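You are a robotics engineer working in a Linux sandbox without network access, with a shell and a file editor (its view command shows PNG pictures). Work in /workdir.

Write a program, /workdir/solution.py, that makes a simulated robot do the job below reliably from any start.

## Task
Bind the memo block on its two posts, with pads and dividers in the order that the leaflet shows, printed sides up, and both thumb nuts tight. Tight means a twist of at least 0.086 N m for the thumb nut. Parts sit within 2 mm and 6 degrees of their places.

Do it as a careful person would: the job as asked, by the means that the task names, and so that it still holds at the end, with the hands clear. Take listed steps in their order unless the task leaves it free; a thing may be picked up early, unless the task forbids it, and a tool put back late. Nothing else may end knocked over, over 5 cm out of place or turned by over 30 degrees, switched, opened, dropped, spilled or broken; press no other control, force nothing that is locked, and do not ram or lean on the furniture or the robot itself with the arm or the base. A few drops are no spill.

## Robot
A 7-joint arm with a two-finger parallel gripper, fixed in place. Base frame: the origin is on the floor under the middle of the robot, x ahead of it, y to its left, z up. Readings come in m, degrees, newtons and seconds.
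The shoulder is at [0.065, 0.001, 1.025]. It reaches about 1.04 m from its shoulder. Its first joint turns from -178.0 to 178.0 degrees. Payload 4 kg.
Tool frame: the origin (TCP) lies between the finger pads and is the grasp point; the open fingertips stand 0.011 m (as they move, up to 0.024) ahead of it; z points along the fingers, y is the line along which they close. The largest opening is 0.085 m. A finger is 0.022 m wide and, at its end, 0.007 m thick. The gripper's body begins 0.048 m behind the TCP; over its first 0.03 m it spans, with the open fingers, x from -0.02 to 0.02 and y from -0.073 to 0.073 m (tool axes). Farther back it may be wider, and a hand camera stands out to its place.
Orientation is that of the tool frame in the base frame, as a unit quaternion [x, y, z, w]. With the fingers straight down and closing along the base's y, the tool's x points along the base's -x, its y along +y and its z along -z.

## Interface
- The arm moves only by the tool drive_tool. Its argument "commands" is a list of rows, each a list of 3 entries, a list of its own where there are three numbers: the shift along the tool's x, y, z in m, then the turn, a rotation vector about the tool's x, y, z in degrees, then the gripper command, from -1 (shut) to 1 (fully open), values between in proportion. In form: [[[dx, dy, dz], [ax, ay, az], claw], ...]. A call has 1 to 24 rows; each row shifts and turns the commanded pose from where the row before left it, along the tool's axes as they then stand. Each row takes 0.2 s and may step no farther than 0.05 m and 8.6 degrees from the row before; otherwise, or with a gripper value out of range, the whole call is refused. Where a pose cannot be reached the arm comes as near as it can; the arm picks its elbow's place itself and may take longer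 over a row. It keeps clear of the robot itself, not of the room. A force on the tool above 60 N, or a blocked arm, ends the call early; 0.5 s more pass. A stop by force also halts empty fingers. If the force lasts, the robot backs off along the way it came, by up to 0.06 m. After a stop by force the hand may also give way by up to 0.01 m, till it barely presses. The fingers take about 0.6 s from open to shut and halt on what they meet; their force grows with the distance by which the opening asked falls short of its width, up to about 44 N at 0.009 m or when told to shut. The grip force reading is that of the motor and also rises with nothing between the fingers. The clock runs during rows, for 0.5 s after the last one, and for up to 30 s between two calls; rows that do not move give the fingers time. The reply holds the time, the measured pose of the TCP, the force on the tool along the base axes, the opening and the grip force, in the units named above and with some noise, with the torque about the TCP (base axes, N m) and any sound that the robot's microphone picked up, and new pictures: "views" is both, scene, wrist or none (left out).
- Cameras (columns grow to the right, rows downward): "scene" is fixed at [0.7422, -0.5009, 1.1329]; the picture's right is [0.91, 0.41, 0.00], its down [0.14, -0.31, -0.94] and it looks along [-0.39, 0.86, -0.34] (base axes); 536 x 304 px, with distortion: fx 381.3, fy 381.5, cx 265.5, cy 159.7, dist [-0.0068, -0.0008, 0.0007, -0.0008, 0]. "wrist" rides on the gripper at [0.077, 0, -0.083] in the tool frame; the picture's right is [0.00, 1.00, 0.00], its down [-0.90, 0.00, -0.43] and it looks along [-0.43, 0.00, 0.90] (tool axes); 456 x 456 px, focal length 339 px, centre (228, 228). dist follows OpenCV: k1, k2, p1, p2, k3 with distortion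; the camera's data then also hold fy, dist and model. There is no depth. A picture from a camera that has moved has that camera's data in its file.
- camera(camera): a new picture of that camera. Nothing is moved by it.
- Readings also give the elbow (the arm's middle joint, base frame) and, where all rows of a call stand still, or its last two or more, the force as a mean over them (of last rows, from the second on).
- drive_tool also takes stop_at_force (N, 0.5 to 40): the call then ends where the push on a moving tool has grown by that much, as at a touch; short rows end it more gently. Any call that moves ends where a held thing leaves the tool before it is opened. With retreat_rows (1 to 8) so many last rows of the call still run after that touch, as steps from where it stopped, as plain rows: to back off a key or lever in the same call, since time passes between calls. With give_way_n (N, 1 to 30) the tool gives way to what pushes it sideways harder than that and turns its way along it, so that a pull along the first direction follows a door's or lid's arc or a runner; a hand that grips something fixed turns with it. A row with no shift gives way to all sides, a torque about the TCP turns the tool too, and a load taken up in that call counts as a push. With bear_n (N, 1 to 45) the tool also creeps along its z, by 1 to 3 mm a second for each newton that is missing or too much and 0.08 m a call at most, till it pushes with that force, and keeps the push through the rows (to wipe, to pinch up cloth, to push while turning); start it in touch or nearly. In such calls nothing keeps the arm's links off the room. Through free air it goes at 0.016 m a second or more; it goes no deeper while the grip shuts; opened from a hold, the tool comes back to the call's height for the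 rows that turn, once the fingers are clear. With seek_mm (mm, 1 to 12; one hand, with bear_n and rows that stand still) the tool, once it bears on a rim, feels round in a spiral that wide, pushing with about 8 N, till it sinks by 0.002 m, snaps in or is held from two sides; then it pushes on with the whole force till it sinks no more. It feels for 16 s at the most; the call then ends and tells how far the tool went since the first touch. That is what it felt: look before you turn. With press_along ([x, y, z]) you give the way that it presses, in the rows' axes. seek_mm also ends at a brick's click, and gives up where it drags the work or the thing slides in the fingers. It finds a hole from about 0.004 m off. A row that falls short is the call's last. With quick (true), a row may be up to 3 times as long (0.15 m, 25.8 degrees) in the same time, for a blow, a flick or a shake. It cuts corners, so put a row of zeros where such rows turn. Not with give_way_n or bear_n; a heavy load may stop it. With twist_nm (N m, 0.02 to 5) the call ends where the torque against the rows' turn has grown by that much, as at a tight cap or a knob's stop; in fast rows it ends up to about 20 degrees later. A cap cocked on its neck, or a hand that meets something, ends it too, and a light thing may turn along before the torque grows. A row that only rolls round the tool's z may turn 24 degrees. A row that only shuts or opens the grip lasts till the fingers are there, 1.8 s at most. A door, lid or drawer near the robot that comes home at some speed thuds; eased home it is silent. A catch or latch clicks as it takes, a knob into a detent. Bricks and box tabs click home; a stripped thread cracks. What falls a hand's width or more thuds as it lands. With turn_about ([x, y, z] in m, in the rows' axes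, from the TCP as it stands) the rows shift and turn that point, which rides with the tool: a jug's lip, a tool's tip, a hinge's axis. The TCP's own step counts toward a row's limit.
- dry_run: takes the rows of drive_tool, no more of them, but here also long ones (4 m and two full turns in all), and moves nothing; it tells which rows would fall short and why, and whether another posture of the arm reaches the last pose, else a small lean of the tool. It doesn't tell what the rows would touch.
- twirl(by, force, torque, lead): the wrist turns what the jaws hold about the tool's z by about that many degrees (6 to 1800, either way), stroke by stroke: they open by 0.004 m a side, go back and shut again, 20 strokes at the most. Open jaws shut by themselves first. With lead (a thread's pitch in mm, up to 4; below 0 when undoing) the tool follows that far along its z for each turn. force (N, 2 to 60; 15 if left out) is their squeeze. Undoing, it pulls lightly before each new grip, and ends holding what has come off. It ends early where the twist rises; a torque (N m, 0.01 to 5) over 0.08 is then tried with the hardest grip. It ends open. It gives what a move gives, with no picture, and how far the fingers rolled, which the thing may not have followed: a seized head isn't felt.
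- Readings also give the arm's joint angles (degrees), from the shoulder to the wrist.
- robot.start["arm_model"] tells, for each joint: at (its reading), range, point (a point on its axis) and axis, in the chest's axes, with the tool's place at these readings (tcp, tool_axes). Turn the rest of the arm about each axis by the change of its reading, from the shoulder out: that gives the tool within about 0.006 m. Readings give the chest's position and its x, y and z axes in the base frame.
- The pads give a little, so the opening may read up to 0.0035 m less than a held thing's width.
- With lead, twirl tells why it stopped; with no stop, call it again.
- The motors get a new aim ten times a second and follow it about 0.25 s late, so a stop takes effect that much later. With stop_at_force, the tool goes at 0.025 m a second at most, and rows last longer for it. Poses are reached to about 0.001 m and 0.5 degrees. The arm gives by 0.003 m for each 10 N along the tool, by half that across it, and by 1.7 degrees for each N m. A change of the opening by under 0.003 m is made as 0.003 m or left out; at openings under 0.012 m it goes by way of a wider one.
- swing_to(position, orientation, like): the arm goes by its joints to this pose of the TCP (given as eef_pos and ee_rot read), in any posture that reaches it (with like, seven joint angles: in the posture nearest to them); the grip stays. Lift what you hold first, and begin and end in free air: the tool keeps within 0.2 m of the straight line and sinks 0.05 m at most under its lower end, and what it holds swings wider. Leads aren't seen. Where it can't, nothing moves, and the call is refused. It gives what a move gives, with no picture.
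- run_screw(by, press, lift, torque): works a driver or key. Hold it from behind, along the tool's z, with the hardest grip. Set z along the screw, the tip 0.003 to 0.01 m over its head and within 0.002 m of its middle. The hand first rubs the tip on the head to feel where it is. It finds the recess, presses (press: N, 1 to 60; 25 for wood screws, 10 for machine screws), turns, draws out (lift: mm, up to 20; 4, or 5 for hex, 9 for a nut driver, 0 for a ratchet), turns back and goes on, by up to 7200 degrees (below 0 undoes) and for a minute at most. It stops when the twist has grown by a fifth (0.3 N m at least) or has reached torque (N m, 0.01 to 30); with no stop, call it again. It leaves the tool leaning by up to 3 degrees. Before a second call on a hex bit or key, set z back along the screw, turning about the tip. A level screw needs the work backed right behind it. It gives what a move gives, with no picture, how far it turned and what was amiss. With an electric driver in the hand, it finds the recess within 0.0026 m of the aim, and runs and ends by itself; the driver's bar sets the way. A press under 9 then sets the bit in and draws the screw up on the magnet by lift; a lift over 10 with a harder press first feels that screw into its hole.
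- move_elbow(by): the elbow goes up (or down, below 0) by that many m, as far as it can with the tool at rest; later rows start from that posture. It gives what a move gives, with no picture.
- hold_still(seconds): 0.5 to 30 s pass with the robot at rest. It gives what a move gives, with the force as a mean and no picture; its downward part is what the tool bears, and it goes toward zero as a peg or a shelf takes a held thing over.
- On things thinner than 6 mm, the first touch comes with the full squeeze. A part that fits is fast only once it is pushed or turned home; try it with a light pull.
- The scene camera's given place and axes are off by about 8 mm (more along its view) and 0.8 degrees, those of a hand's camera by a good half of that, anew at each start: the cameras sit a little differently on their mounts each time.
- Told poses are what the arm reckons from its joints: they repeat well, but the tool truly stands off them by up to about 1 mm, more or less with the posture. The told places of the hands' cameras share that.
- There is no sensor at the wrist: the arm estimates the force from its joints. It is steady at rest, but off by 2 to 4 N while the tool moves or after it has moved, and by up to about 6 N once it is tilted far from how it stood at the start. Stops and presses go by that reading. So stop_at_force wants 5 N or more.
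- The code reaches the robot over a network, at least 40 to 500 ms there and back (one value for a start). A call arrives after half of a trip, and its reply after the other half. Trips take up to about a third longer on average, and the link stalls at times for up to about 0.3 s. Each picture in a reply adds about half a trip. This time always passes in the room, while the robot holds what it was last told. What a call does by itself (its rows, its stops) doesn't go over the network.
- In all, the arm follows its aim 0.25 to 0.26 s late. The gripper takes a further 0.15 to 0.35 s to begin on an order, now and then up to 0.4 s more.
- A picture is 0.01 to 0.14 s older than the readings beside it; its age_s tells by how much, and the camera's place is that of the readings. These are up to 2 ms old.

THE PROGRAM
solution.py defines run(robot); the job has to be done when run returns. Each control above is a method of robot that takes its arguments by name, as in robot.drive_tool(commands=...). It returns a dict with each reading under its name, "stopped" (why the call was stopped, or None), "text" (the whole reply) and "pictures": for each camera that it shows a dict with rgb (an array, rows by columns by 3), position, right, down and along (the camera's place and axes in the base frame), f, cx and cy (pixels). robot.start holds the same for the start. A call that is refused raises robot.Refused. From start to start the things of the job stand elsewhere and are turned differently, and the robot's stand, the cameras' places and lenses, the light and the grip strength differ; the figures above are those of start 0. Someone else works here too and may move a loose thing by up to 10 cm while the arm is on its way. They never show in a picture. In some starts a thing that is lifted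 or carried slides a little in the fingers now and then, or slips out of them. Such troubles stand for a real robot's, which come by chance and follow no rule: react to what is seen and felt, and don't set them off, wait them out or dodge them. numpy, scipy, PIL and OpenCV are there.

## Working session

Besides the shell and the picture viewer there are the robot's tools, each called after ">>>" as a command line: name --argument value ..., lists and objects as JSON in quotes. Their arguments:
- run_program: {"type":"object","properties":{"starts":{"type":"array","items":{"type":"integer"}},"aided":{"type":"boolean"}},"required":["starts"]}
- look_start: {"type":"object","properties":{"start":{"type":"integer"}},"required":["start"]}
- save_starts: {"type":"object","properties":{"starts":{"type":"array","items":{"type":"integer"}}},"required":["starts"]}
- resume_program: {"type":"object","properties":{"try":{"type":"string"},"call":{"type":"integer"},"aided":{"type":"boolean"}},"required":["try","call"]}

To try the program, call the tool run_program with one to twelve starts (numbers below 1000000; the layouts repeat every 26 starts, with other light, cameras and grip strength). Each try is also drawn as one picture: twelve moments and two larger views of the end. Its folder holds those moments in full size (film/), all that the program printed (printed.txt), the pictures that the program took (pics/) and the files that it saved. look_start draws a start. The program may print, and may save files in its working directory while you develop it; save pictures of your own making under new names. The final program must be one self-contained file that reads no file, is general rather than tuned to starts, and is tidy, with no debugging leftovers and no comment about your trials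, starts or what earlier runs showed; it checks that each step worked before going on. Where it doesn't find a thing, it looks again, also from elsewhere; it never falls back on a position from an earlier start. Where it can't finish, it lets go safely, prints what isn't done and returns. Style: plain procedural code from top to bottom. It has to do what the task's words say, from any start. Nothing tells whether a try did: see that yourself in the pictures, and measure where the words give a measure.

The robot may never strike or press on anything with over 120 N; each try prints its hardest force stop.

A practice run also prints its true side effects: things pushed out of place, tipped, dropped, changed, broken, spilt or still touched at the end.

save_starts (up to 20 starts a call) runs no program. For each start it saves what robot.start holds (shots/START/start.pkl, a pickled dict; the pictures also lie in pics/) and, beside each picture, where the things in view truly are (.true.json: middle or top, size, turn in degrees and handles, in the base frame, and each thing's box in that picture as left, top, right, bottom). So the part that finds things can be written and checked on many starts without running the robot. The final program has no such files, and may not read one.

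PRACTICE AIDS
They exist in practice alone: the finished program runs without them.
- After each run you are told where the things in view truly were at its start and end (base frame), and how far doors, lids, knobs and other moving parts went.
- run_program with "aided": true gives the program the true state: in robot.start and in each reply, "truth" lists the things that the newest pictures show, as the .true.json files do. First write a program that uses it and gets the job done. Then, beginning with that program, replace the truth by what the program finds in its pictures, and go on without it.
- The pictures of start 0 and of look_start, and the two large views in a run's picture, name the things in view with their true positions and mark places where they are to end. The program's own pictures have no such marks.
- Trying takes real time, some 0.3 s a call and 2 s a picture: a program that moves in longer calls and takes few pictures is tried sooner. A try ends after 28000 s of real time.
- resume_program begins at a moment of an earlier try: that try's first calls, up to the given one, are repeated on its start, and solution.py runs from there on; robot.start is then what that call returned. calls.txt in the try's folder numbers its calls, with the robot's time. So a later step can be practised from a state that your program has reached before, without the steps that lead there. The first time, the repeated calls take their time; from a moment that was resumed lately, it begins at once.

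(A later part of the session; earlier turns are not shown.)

View /workdir/tmp/m_scene_0.png

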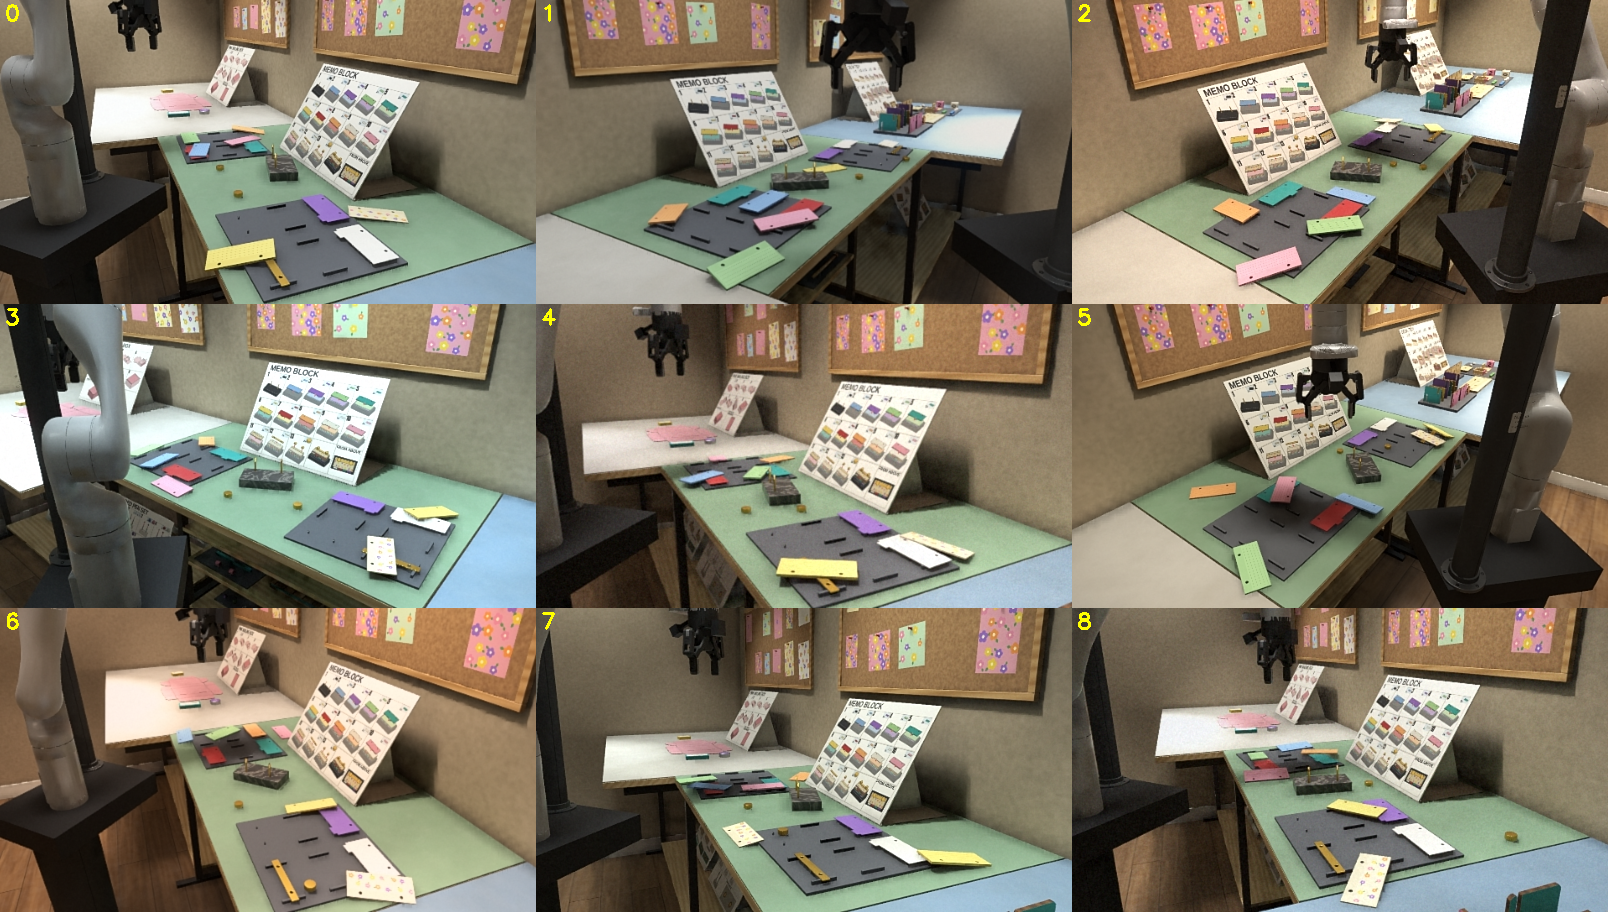

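View /workdir/tmp/m_wrist_0.png

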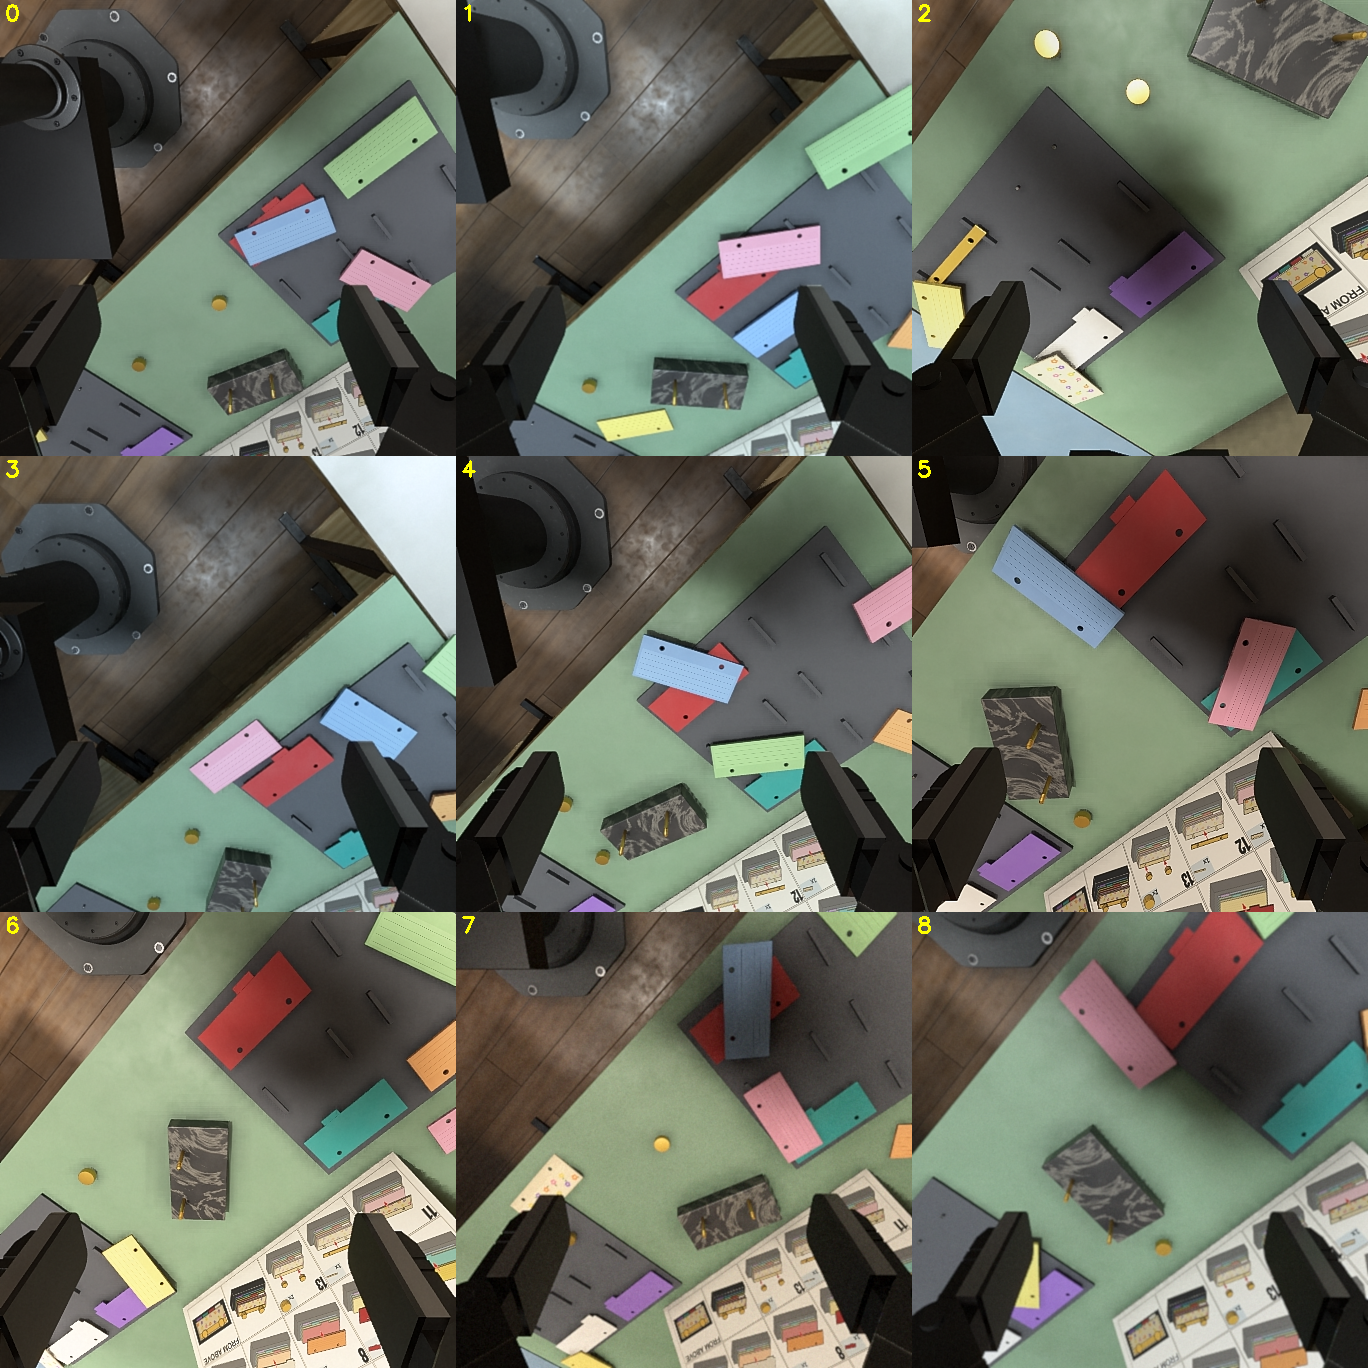

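View /workdir/tmp/m_scene_9.png

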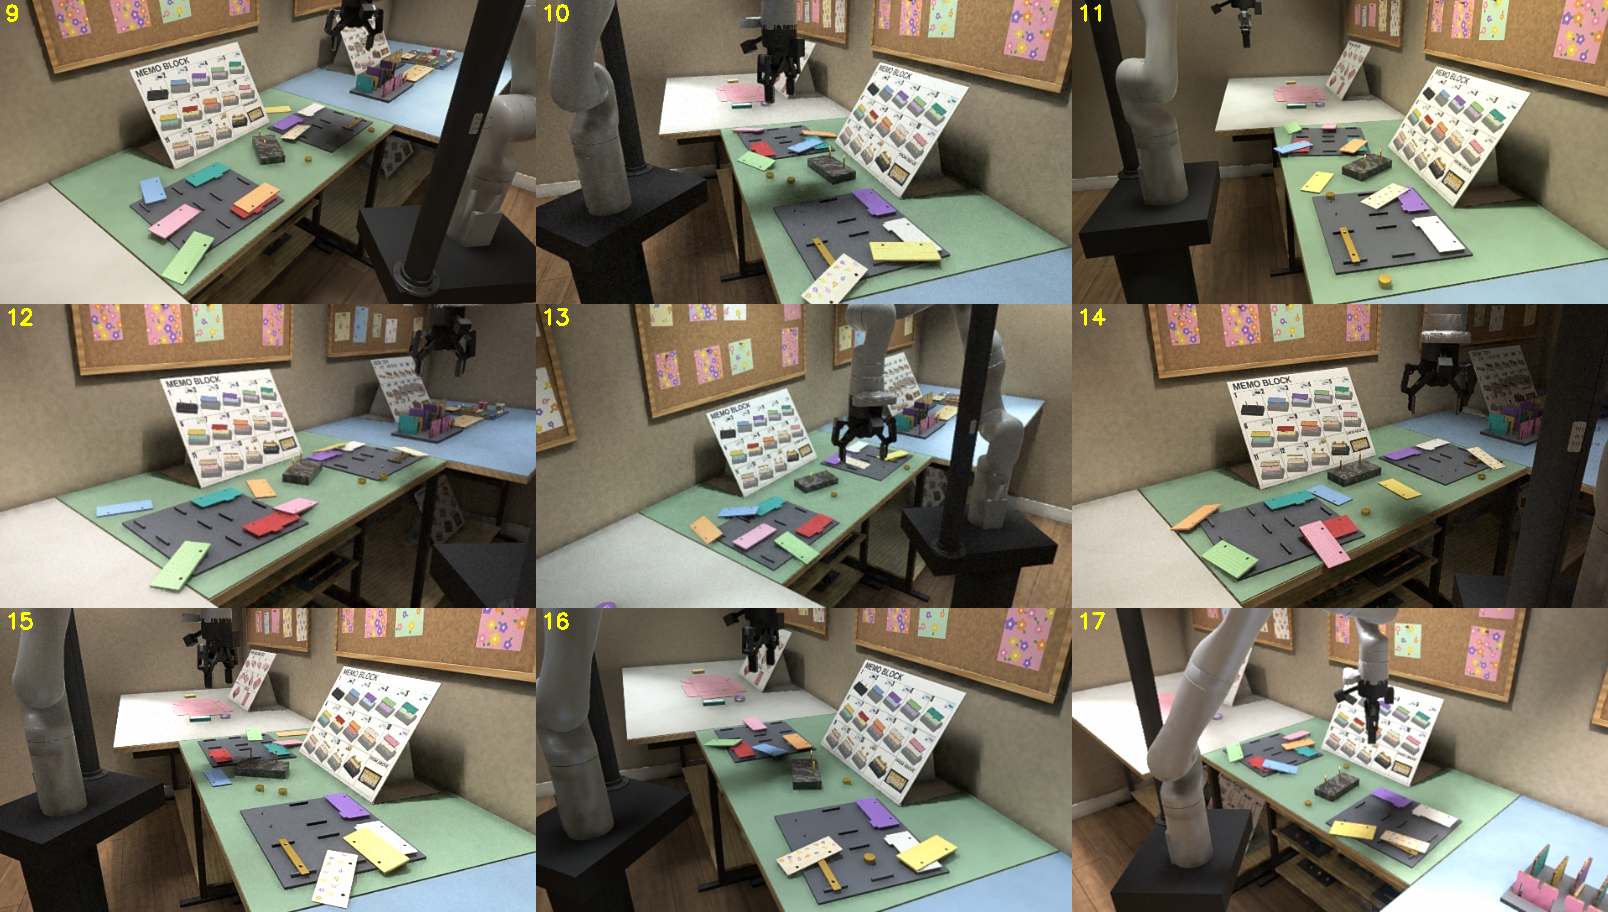

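View /workdir/tmp/m_scene_18.png

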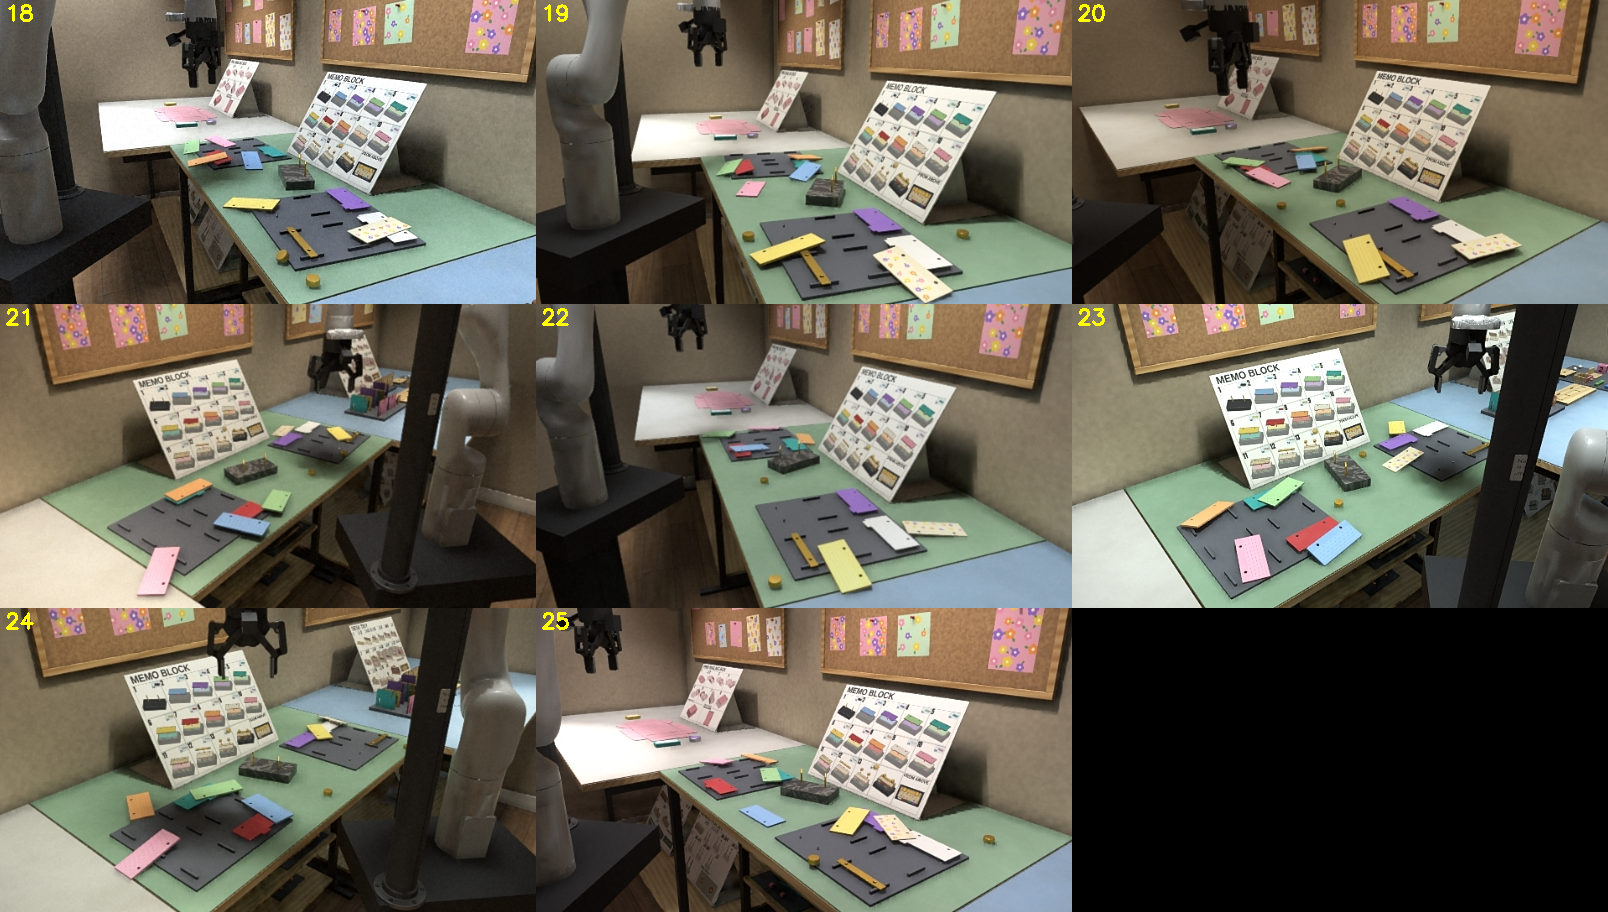

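```bash
cd /workdir; cat > truth.py <<'E'
import json,pickle
def truth(s):
    T={}
    for c in ['scene','wrist']:
        for t in json.load(open(f'/workdir/shots/{s}/pics/000_{c}.true.json'))['things']:
            T[(t['name'],tuple(t['centre']))]=t
    return [t for k,t in sorted(T.items())]
E
python3 - <<'E'
import numpy as np, matplotlib
E
python3 - <<'E'
import sys; sys.path.insert(0,'/workdir')
from truth import truth
import numpy as np, cv2
col={'blue':(255,150,50),'purple':(200,50,130),'green':(100,230,100),'teal':(150,150,0),'yellow':(0,230,230),'red':(0,0,220),'orange':(0,150,255),'white':(255,255,255),'pink':(200,150,255),'floral':(180,220,240),'brass':(0,130,170),'thumb':(0,130,170),'memo':(30,30,30),'pad':(80,80,80),'cover':(80,80,80)}
ims=[]
for s in range(26):
    im=np.full((400,400,3),150,np.uint8)
    for t in sorted(truth(s),key=lambda t:(0 if 'board' in t['name'] or 'leaflet' in t['name'] else t['centre'][2]+(0.02 if 'pad' in t['name'] or 'cover' in t['name'] else 0))):
        a=np.radians(t['yaw']);R=np.array([[np.cos(a),-np.sin(a)],[np.sin(a),np.cos(a)]])
        c=np.array([[1,1],[1,-1],[-1,-1],[-1,1]])*np.array(t['size'][:2])/2@R.T+t['centre'][:2]
        px=np.c_[(c[:,0]+0.15)*360,400-(c[:,1]+0.2)*360]
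        cv2.fillPoly(im,[np.int32(px*16)],col[t['name'].split()[0]] if 'leaflet' not in t['name'] else (200,200,200),cv2.LINE_AA,4)
    cv2.circle(im,(54,400-72),5,(0,0,0),-1)
    cv2.putText(im,str(s),(5,20),0,0.7,(0,255,255),2)
    cv2.rectangle(im,(0,0),(399,399),(0,0,0))
    ims.append(im)
ims+= [np.zeros_like(ims[0])]*4
cv2.imwrite('/workdir/tmp/lay.png',np.vstack([np.hstack(ims[i:i+5]) for i in range(0,30,5)]))
E
```

```text
Traceback (most recent call last):
  File "<stdin>", line 1, in <module>
ModuleNotFoundError: No module named 'matplotlib'
```

View /workdir/tmp/lay.png

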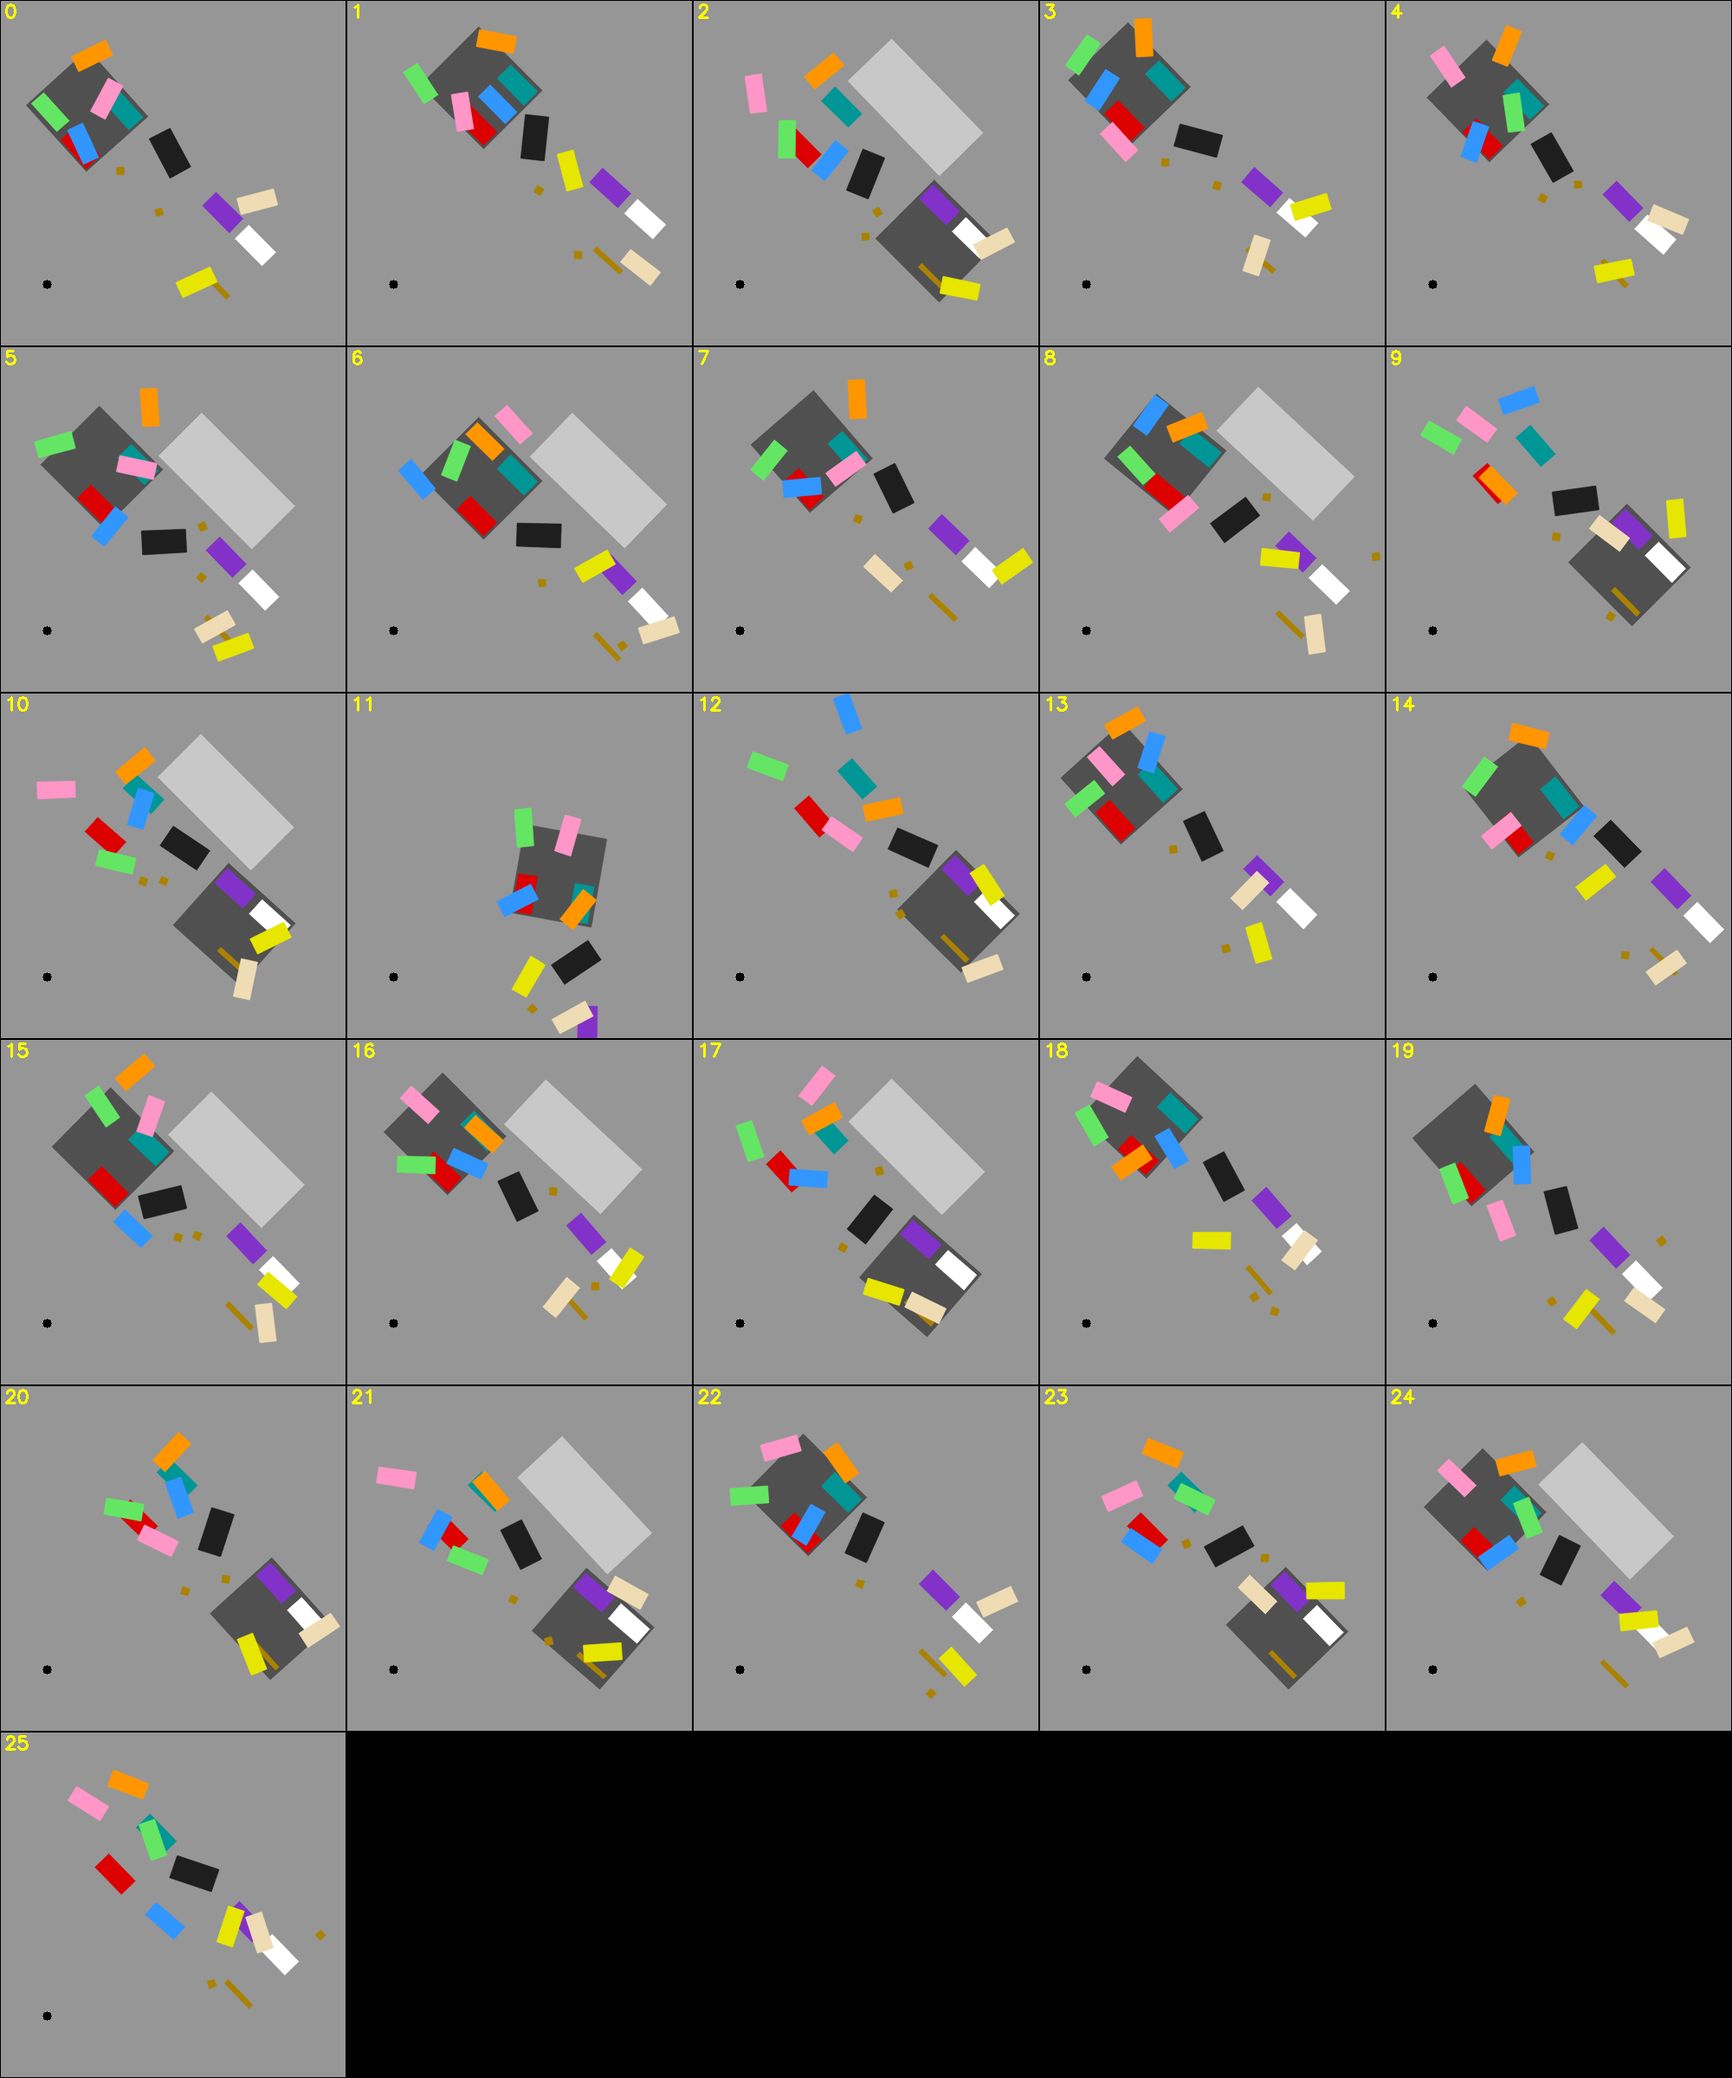

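```bash
cd /workdir; cat > mot.py <<'E'
import numpy as np, cv2, pickle
from scipy.spatial.transform import Rotation as Rot

def down(yaw, pitch=0.0):
    """tool x along yaw, fingers down; pitch about tool y"""
    a=np.radians(yaw)
    x=np.array([np.cos(a),np.sin(a),0]); z=np.array([0,0,-1.0])
    return np.c_[x,np.cross(z,x),z]@Rot.from_euler('y',pitch,degrees=True).as_matrix()
S={}
def pose(r): return np.array(r['eef_pos'],float),Rot.from_quat(r['ee_rot']).as_matrix()
def rows_to(p0,R0,p1,R1,claw,step=0.04,turn=8.0):
    rv=Rot.from_matrix(R0.T@R1).as_rotvec()
    n=int(max(1,np.ceil(np.linalg.norm(p1-p0)/step),np.ceil(np.degrees(np.linalg.norm(rv))/turn)))
    rows=[];R=R0
    for i in range(n):
        rows.append([list(R.T@(p1-p0)/n),list(np.degrees(rv/n)),claw])
        R=R@Rot.from_rotvec(rv/n).as_matrix()
    return rows
def go(robot,p,R,claw=1.0,views='none',step=0.04,**kw):
    p0,R0=pose(S['r'])
    rows=rows_to(p0,R0,np.array(p,float),R,claw,step)
    while rows:
        r=robot.drive_tool(commands=rows[:24],views=views if len(rows)<=24 else 'none',**kw); rows=rows[24:]
        S['r']=r
        if r['stopped']: print('STOP',r['stopped']); break
    p1,R1=pose(r)
    print('go',np.round(p,4),'err mm',np.round((p1-p)*1000,2),'deg',np.round(Rot.from_matrix(R.T@R1).as_rotvec(degrees=True),2),'t',r['clock'],'F',r['contact_force'],'gap',r['finger_gap'],r['grip_force'],'j',r['joint angles'])
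    return r
E
cat mot.py > solution.py; cat >> solution.py <<'E'
def run(robot):
    S['r']=robot.start
    print(robot.start['truth'][:2])
    out=[]
    def shot(p,R):
        r=go(robot,np.array(p),R,1.0,'wrist'); out.append(r)
    # leaflet
    u=np.array([np.cos(np.radians(44)),np.sin(np.radians(44)),0]); v=np.array([u[1],-u[0],0])
    c=np.array([0.563,0.569,0.873])
    for off in (0,-0.11,0.11):
        shot(c-u*0.20+v*off+[0,0,0.12],down(224,-30))
    print(out[-1]['text'])
    b=np.array([0.403,0.354,0.0])
    shot(b+[0,0,0.95],down(248))
    shot(b+[0,0,0.84],down(248))
    shot(b+[0,0,0.84],down(158))
    shot([0.441,0.232,0.82],down(200))
    shot([0.746,0.149,0.83],down(135))
    shot([0.64,0.255,0.83],down(135))
    shot([0.618,0.022,0.83],down(135))
    shot([0.815,0.131,0.83],down(207))
    shot([0.6,0.2,1.0],down(207))
    shot([0.289,0.397,0.83],down(231))
    pickle.dump(out,open('out.pkl','wb'))
E
```

```text
(no output)
```

>>> run_program --starts '[2]' --aided true

```text
start 2: the program ran to its end; ended at 28 s after 13 calls; force stops 0; side effects: none; picture: runs/004_start2/film.png
truly, at the start (base frame, m): memo block base middle [0.403, 0.354, 0.773], turned 68.0 degrees; blue paper pad middle [0.289, 0.397, 0.745], turned -129.0 degrees; purple tab divider middle [0.64, 0.255, 0.754], turned -45.0 degrees; green paper pad middle [0.151, 0.465, 0.757], turned -91.0 degrees; teal tab divider middle [0.326, 0.569, 0.754], turned -45.0 degrees; yellow paper pad middle [0.706, -0.013, 0.751], turned 169.0 degrees; red tab divider middle [0.196, 0.439, 0.754], turned -45.0 degrees; orange paper pad middle [0.27, 0.685, 0.751], turned -141.0 degrees; white tab divider middle [0.746, 0.149, 0.754], turned -45.0 degrees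; pink paper pad middle [0.051, 0.612, 0.752], turned 98.0 degrees; floral memo cover middle [0.815, 0.131, 0.754], turned -153.0 degrees; brass binding strip middle [0.618, 0.022, 0.754], turned -45.0 degrees; thumb nut middle [0.403, 0.154, 0.746], turned 1.0 degrees; thumb nut middle [0.441, 0.232, 0.746], turned 124.0 degrees; cover board middle [0.631, 0.14, 0.746], turned -45.0 degrees; memo block leaflet middle [0.563, 0.569, 0.873], turned -46.0 degrees
truly, at the end (base frame, m): memo block base middle [0.403, 0.354, 0.773], turned 68.0 degrees; blue paper pad middle [0.289, 0.397, 0.745], turned -129.0 degrees; purple tab divider middle [0.64, 0.255, 0.754], turned -45.0 degrees; green paper pad middle [0.151, 0.465, 0.757], turned -91.0 degrees; teal tab divider middle [0.326, 0.569, 0.754], turned -45.0 degrees; yellow paper pad middle [0.706, -0.013, 0.751], turned 169.0 degrees; red tab divider middle [0.196, 0.439, 0.754], turned -45.0 degrees; orange paper pad middle [0.27, 0.685, 0.751], turned -141.0 degrees; white tab divider middle [0.746, 0.149, 0.754], turned -45.0 degrees; pink paper pad middle [0.051, 0.612, 0.752], turned 98.0 degrees; floral memo cover middle [0.815, 0.131, 0.754], turned -153.0 degrees; brass binding strip middle [0.618, 0.022, 0.754], turned -45.0 degrees; thumb nut middle [0.403, 0.154, 0.746], turned 1.0 degrees; thumb nut middle [0.441, 0.232, 0.746], turned 124.0 degrees; pad board middle [0.211, 0.56, 0.746], turned -45.0 degrees; memo block leaflet middle [0.563, 0.569, 0.873], turned -46.0 degrees
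191 0.4301 0.993 ] err mm [ 0.47 -0.17  0.1 ] deg [-0.08 -0.04  0.13] t 2.8 F [-1.1, -0.7, 2.3] gap 0.0852 0.1 j [25.0, 23.6, -37.6, 100.9, 37.0, 35.0, 141.2]
go [0.3427 0.5092 0.993 ] err mm [-0.62  0.2  -0.7 ] deg [-0.04  0.11  0.01] t 4.1 F [0.3, -0.8, 1.7] gap 0.0852 0.0 j [43.7, 26.6, -33.5, 95.5, 43.5, 41.8, 124.9]
go [0.4955 0.3509 0.993 ] err mm [0.16 0.26 0.8 ] deg [ 0.02  0.14 -0.16] t 6.6 F [0.0, -0.9, 1.9] gap 0.0852 0.0 j [5.8, 24.9, -43.3, 100.8, 29.6, 32.9, 161.2]
clock: 6.6
eef_pos: [0.4957, 0.3512, 0.9938]
ee_rot: [-0.363, 0.895, 0.096, 0.239]
contact_force: [0.0, -0.9, 1.9]
ft_torque: [-0.09, 0.07, 0.03]
finger_gap: 0.0852
grip_force: 0.0
joint angles: [5.8, 24.9, -43.3, 100.8, 29.6, 32.9, 161.2]
elbow: [0.2331, 0.0109, 1.408]
joints allow a turn about the tool's z of: [360.0, -40.0]
chest position: [-0.0002, -0.0, 1.0247]
chest axes: [[1.0, 0.0, 0.0], [0.0, 1.0, 0.0], [0.0, 0.0, 1.0]]
go [0.403 0.354 0.95 ] err mm [ 0.3 -0.6  0.2] deg [ 0.45 -0.25  0.27] t 8.2 F [1.8, -0.9, 1.4] gap 0.0852 0.1 j [13.3, 42.4, -59.7, 84.3, 37.6, 74.4, 171.2]
go [0.403 0.354 0.84 ] err mm [-1.5  0.7 -0.9] deg [-0.32  0.06 -0.08] t 9.5 F [0.2, -1.0, 2.0] gap 0.0852 0.0 j [15.6, 50.5, -53.8, 92.4, 45.0, 61.2, 165.7]
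go [0.403 0.354 0.84 ] err mm [0.8 0.2 1.1] deg [ 0.25  0.07 -0.1 ] t 12.5 F [0.9, -1.0, 1.4] gap 0.0852 0.1 j [26.2, 42.5, -32.2, 92.4, 26.6, 53.2, 90.3]
go [0.441 0.232 0.82 ] err mm [-0.6 -0.4 -0.1] deg [-0.11 -0.02 -0.04] t 14.3 F [-0.7, 0.7, 0.9] gap 0.0852 0.0 j [3.5, 43.5, -43.3, 103.5, 38.7, 48.8, 134.6]
go [0.746 0.149 0.83 ] err mm [-0.4 -1.2  0.5] deg [-0.19 -0.17  0.28] t 16.8 F [-0.5, -0.6, 1.2] gap 0.0852 0.1 j [6.4, 69.6, -27.0, 30.0, 25.5, 83.0, 115.1]
go [0.64  0.255 0.83 ] err mm [-0.1 -0.3  0.2] deg [ 0.02 -0.26 -0.23] t 18.2 F [-0.4, -1.8, 1.1] gap 0.0852 0.0 j [12.8, 58.1, -27.2, 57.8, 24.8, 69.1, 97.9]
go [0.618 0.022 0.83 ] err mm [-0.6  0.1 -0.5] deg [-0.17  0.19  0.03] t 20.0 F [0.7, -1.0, 0.6] gap 0.0852 0.1 j [-13.5, 49.4, -29.3, 78.7, 25.5, 58.3, 114.4]
go [0.815 0.131 0.83 ] err mm [-45.4 -25.1  -1.6] deg [-0.05  0.22 16.9 ] t 22.5 F [-0.2, -1.1, 1.1] gap 0.0852 0.0 j [3.9, 77.0, -44.9, 15.7, 43.4, 91.9, 175.2]
go [0.6 0.2 1. ] err mm [-0.1 -0.3  0.3] deg [ 0.14 -0.08  0.18] t 24.5 F [0.8, -1.2, 0.5] gap 0.0852 0.0 j [-1.4, 48.2, -54.7, 57.8, 37.6, 89.3, 164.5]
go [0.289 0.397 0.83 ] err mm [-0.5 -2.2  0.2] deg [-0.16 -0.2  -0.34] t 28.0 F [0.6, -0.9, 0.6] gap 0.0852 0.0 j [27.4, 47.7, -53.5, 100.8, 45.9, 55.7, 131.7]
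```

```bash
cd /workdir; ls runs/004_start2 runs/004_start2/pics; cat runs/004_start2/calls.txt | cut -c1-200 | head -5; head -c 1500 runs/004_start2/printed.txt; cat > mm.py <<'E'
import sys,cv2,numpy as np
def mont(files,out,cols=3,scale=1.0,crop=None):
    ims=[]
    for f in files:
        im=cv2.imread(f) if isinstance(f,str) else f
        if crop: im=im[crop[1]:crop[3],crop[0]:crop[2]]
        im=cv2.resize(im,None,fx=scale,fy=scale,interpolation=cv2.INTER_CUBIC if scale>1 else cv2.INTER_AREA)
        if isinstance(f,str): cv2.putText(im,f.split('/')[-1][:3],(3,14),0,0.5,(0,255,255),1)
        ims.append(im)
    h=max(i.shape[0] for i in ims);w=max(i.shape[1] for i in ims)
    ims=[cv2.copyMakeBorder(i,0,h-i.shape[0],0,w-i.shape[1],0) for i in ims]
    while len(ims)%cols: ims.append(np.zeros_like(ims[0]))
    cv2.imwrite(out,np.vstack([np.hstack(ims[i:i+cols]) for i in range(0,len(ims),cols)]))
if __name__=='__main__':
    d=sys.argv[1]; cols=int(sys.argv[2]); sc=float(sys.argv[3])
    import glob
    mont([sorted(glob.glob(f'{d}/pics/{int(n):03d}_wrist.png'))[0] for n in sys.argv[4:]],'/workdir/tmp/m.png',cols,sc)
E
python3 mm.py runs/004_start2 2 1.8 2 3
```

```text
runs/004_start2:
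calls.txt
film
film.png
out.pkl
pics
printed.txt
solution.py

runs/004_start2/pics:
000_scene.json
000_scene.png
000_wrist.json
000_wrist.png
001_wrist.json
001_wrist.png
002_wrist.json
002_wrist.png
003_wrist.json
003_wrist.png
005_wrist.json
005_wrist.png
006_wrist.json
006_wrist.png
007_wrist.json
007_wrist.png
009_wrist.json
009_wrist.png
010_wrist.json
010_wrist.png
011_wrist.json
011_wrist.png
013_wrist.json
013_wrist.png
014_wrist.json
014_wrist.png
015_wrist.json
015_wrist.png
017_wrist.json
017_wrist.png
1 2.8 s drive_tool
2 4.1 s drive_tool
3 6.6 s drive_tool
4 8.2 s drive_tool
5 9.5 s drive_tool
[{'name': 'memo block base', 'centre': [0.403, 0.354, 0.773], 'size': [0.14, 0.074, 0.067], 'yaw': 68.0, 'tilt': 0, 'foot_top_z': [0.74, 0.807]}, {'name': 'blue paper pad', 'centre': [0.289, 0.397, 0.745], 'size': [0.12, 0.052, 0.004], 'yaw': -129.0, 'tilt': 6, 'foot_top_z': [0.74, 0.751]}]
go [0.4191 0.4301 0.993 ] err mm [ 0.47 -0.17  0.1 ] deg [-0.08 -0.04  0.13] t 2.8 F [-1.1, -0.7, 2.3] gap 0.0852 0.1 j [25.0, 23.6, -37.6, 100.9, 37.0, 35.0, 141.2]
go [0.3427 0.5092 0.993 ] err mm [-0.62  0.2  -0.7 ] deg [-0.04  0.11  0.01] t 4.1 F [0.3, -0.8, 1.7] gap 0.0852 0.0 j [43.7, 26.6, -33.5, 95.5, 43.5, 41.8, 124.9]
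go [0.4955 0.3509 0.993 ] err mm [0.16 0.26 0.8 ] deg [ 0.02  0.14 -0.16] t 6.6 F [0.0, -0.9, 1.9] gap 0.0852 0.0 j [5.8, 24.9, -43.3, 100.8, 29.6, 32.9, 161.2]
clock: 6.6
eef_pos: [0.4957, 0.3512, 0.9938]
ee_rot: [-0.363, 0.895, 0.096, 0.239]
contact_force: [0.0, -0.9, 1.9]
ft_torque: [-0.09, 0.07, 0.03]
finger_gap: 0.0852
grip_force: 0.0
joint angles: [5.8, 24.9, -43.3, 100.8, 29.6, 32.9, 161.2]
elbow: [0.2331, 0.0109, 1.408]
joints allow a turn about the tool's z of: [360.0, -40.0]
chest position: [-0.0002, -0.0, 1.0247]
chest axes: [[1.0, 0.0, 0.0], [0.0, 1.0, 0.0], [0.0, 0.0, 1.0]]
go [0.403 0.354 0.95 ] err mm [ 0.3 -0.6  0.2] deg [ 0.45 -0.25  0.27] t 8.2 F [1.8, -0.9, 1.4] gap 0.0852 0.1 j [13.3, 42.4, -59.7, 84.3, 37.6, 74.4, 171.2]
go [0.403 0.354 0.84 ] err mm [-1.5  0.7 -0.9] deg [-0.32  0.06 -0.08] t 9.5 F [0.2, -1.0, 2.0] gap 0.0852 0.0 j [15.6, 50.5, 
```

View /workdir/tmp/m.png

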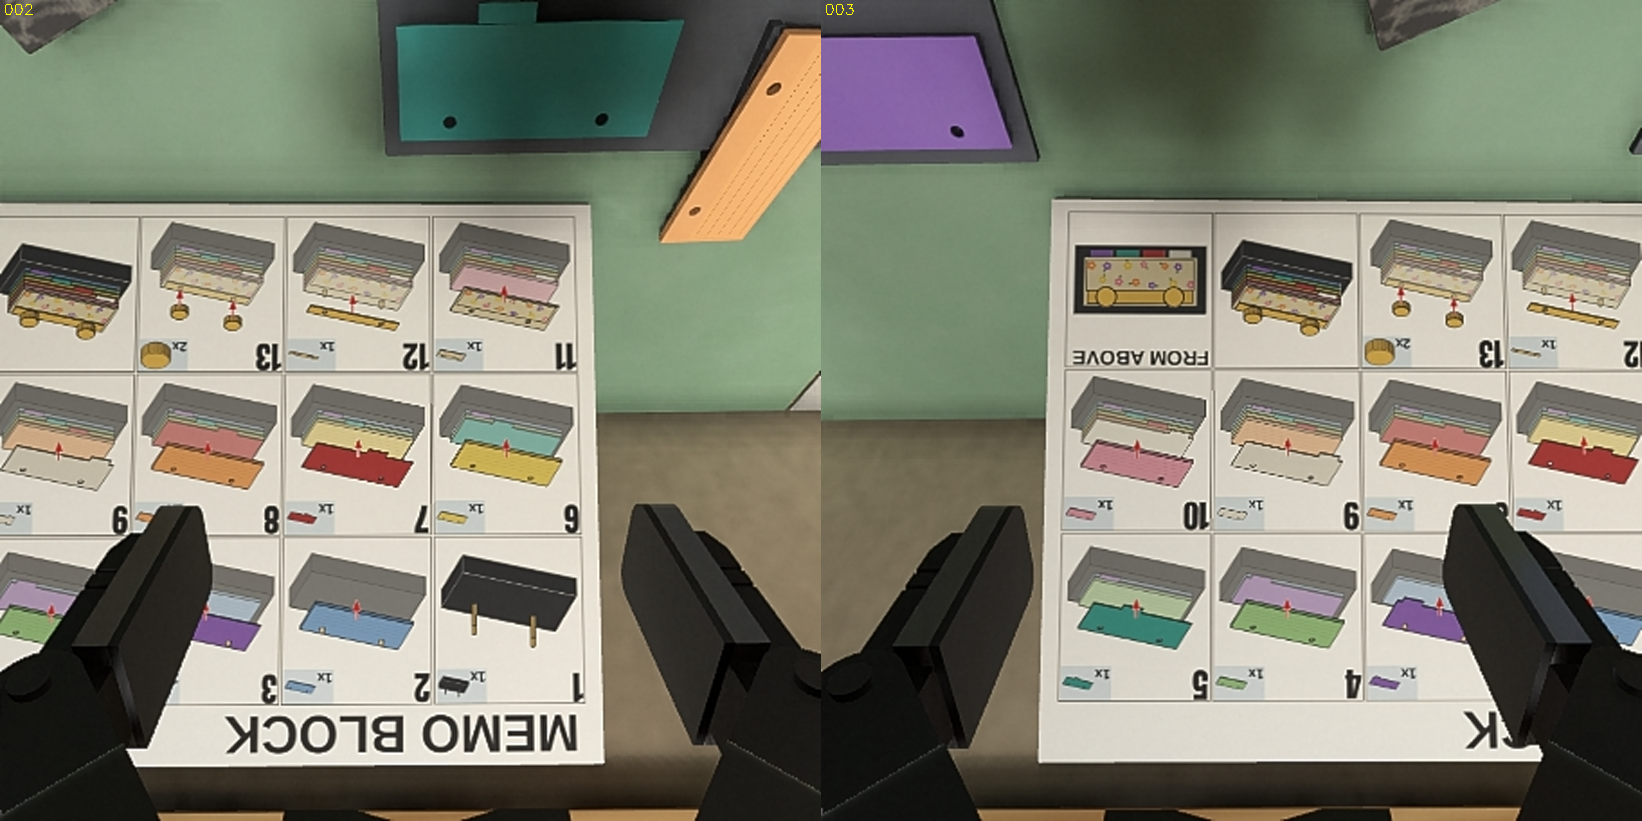

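```bash
cd /workdir; python3 mm.py runs/004_start2 3 1.2 6 7 9 10 11 13 14 15 17
```

```text
(no output)
```

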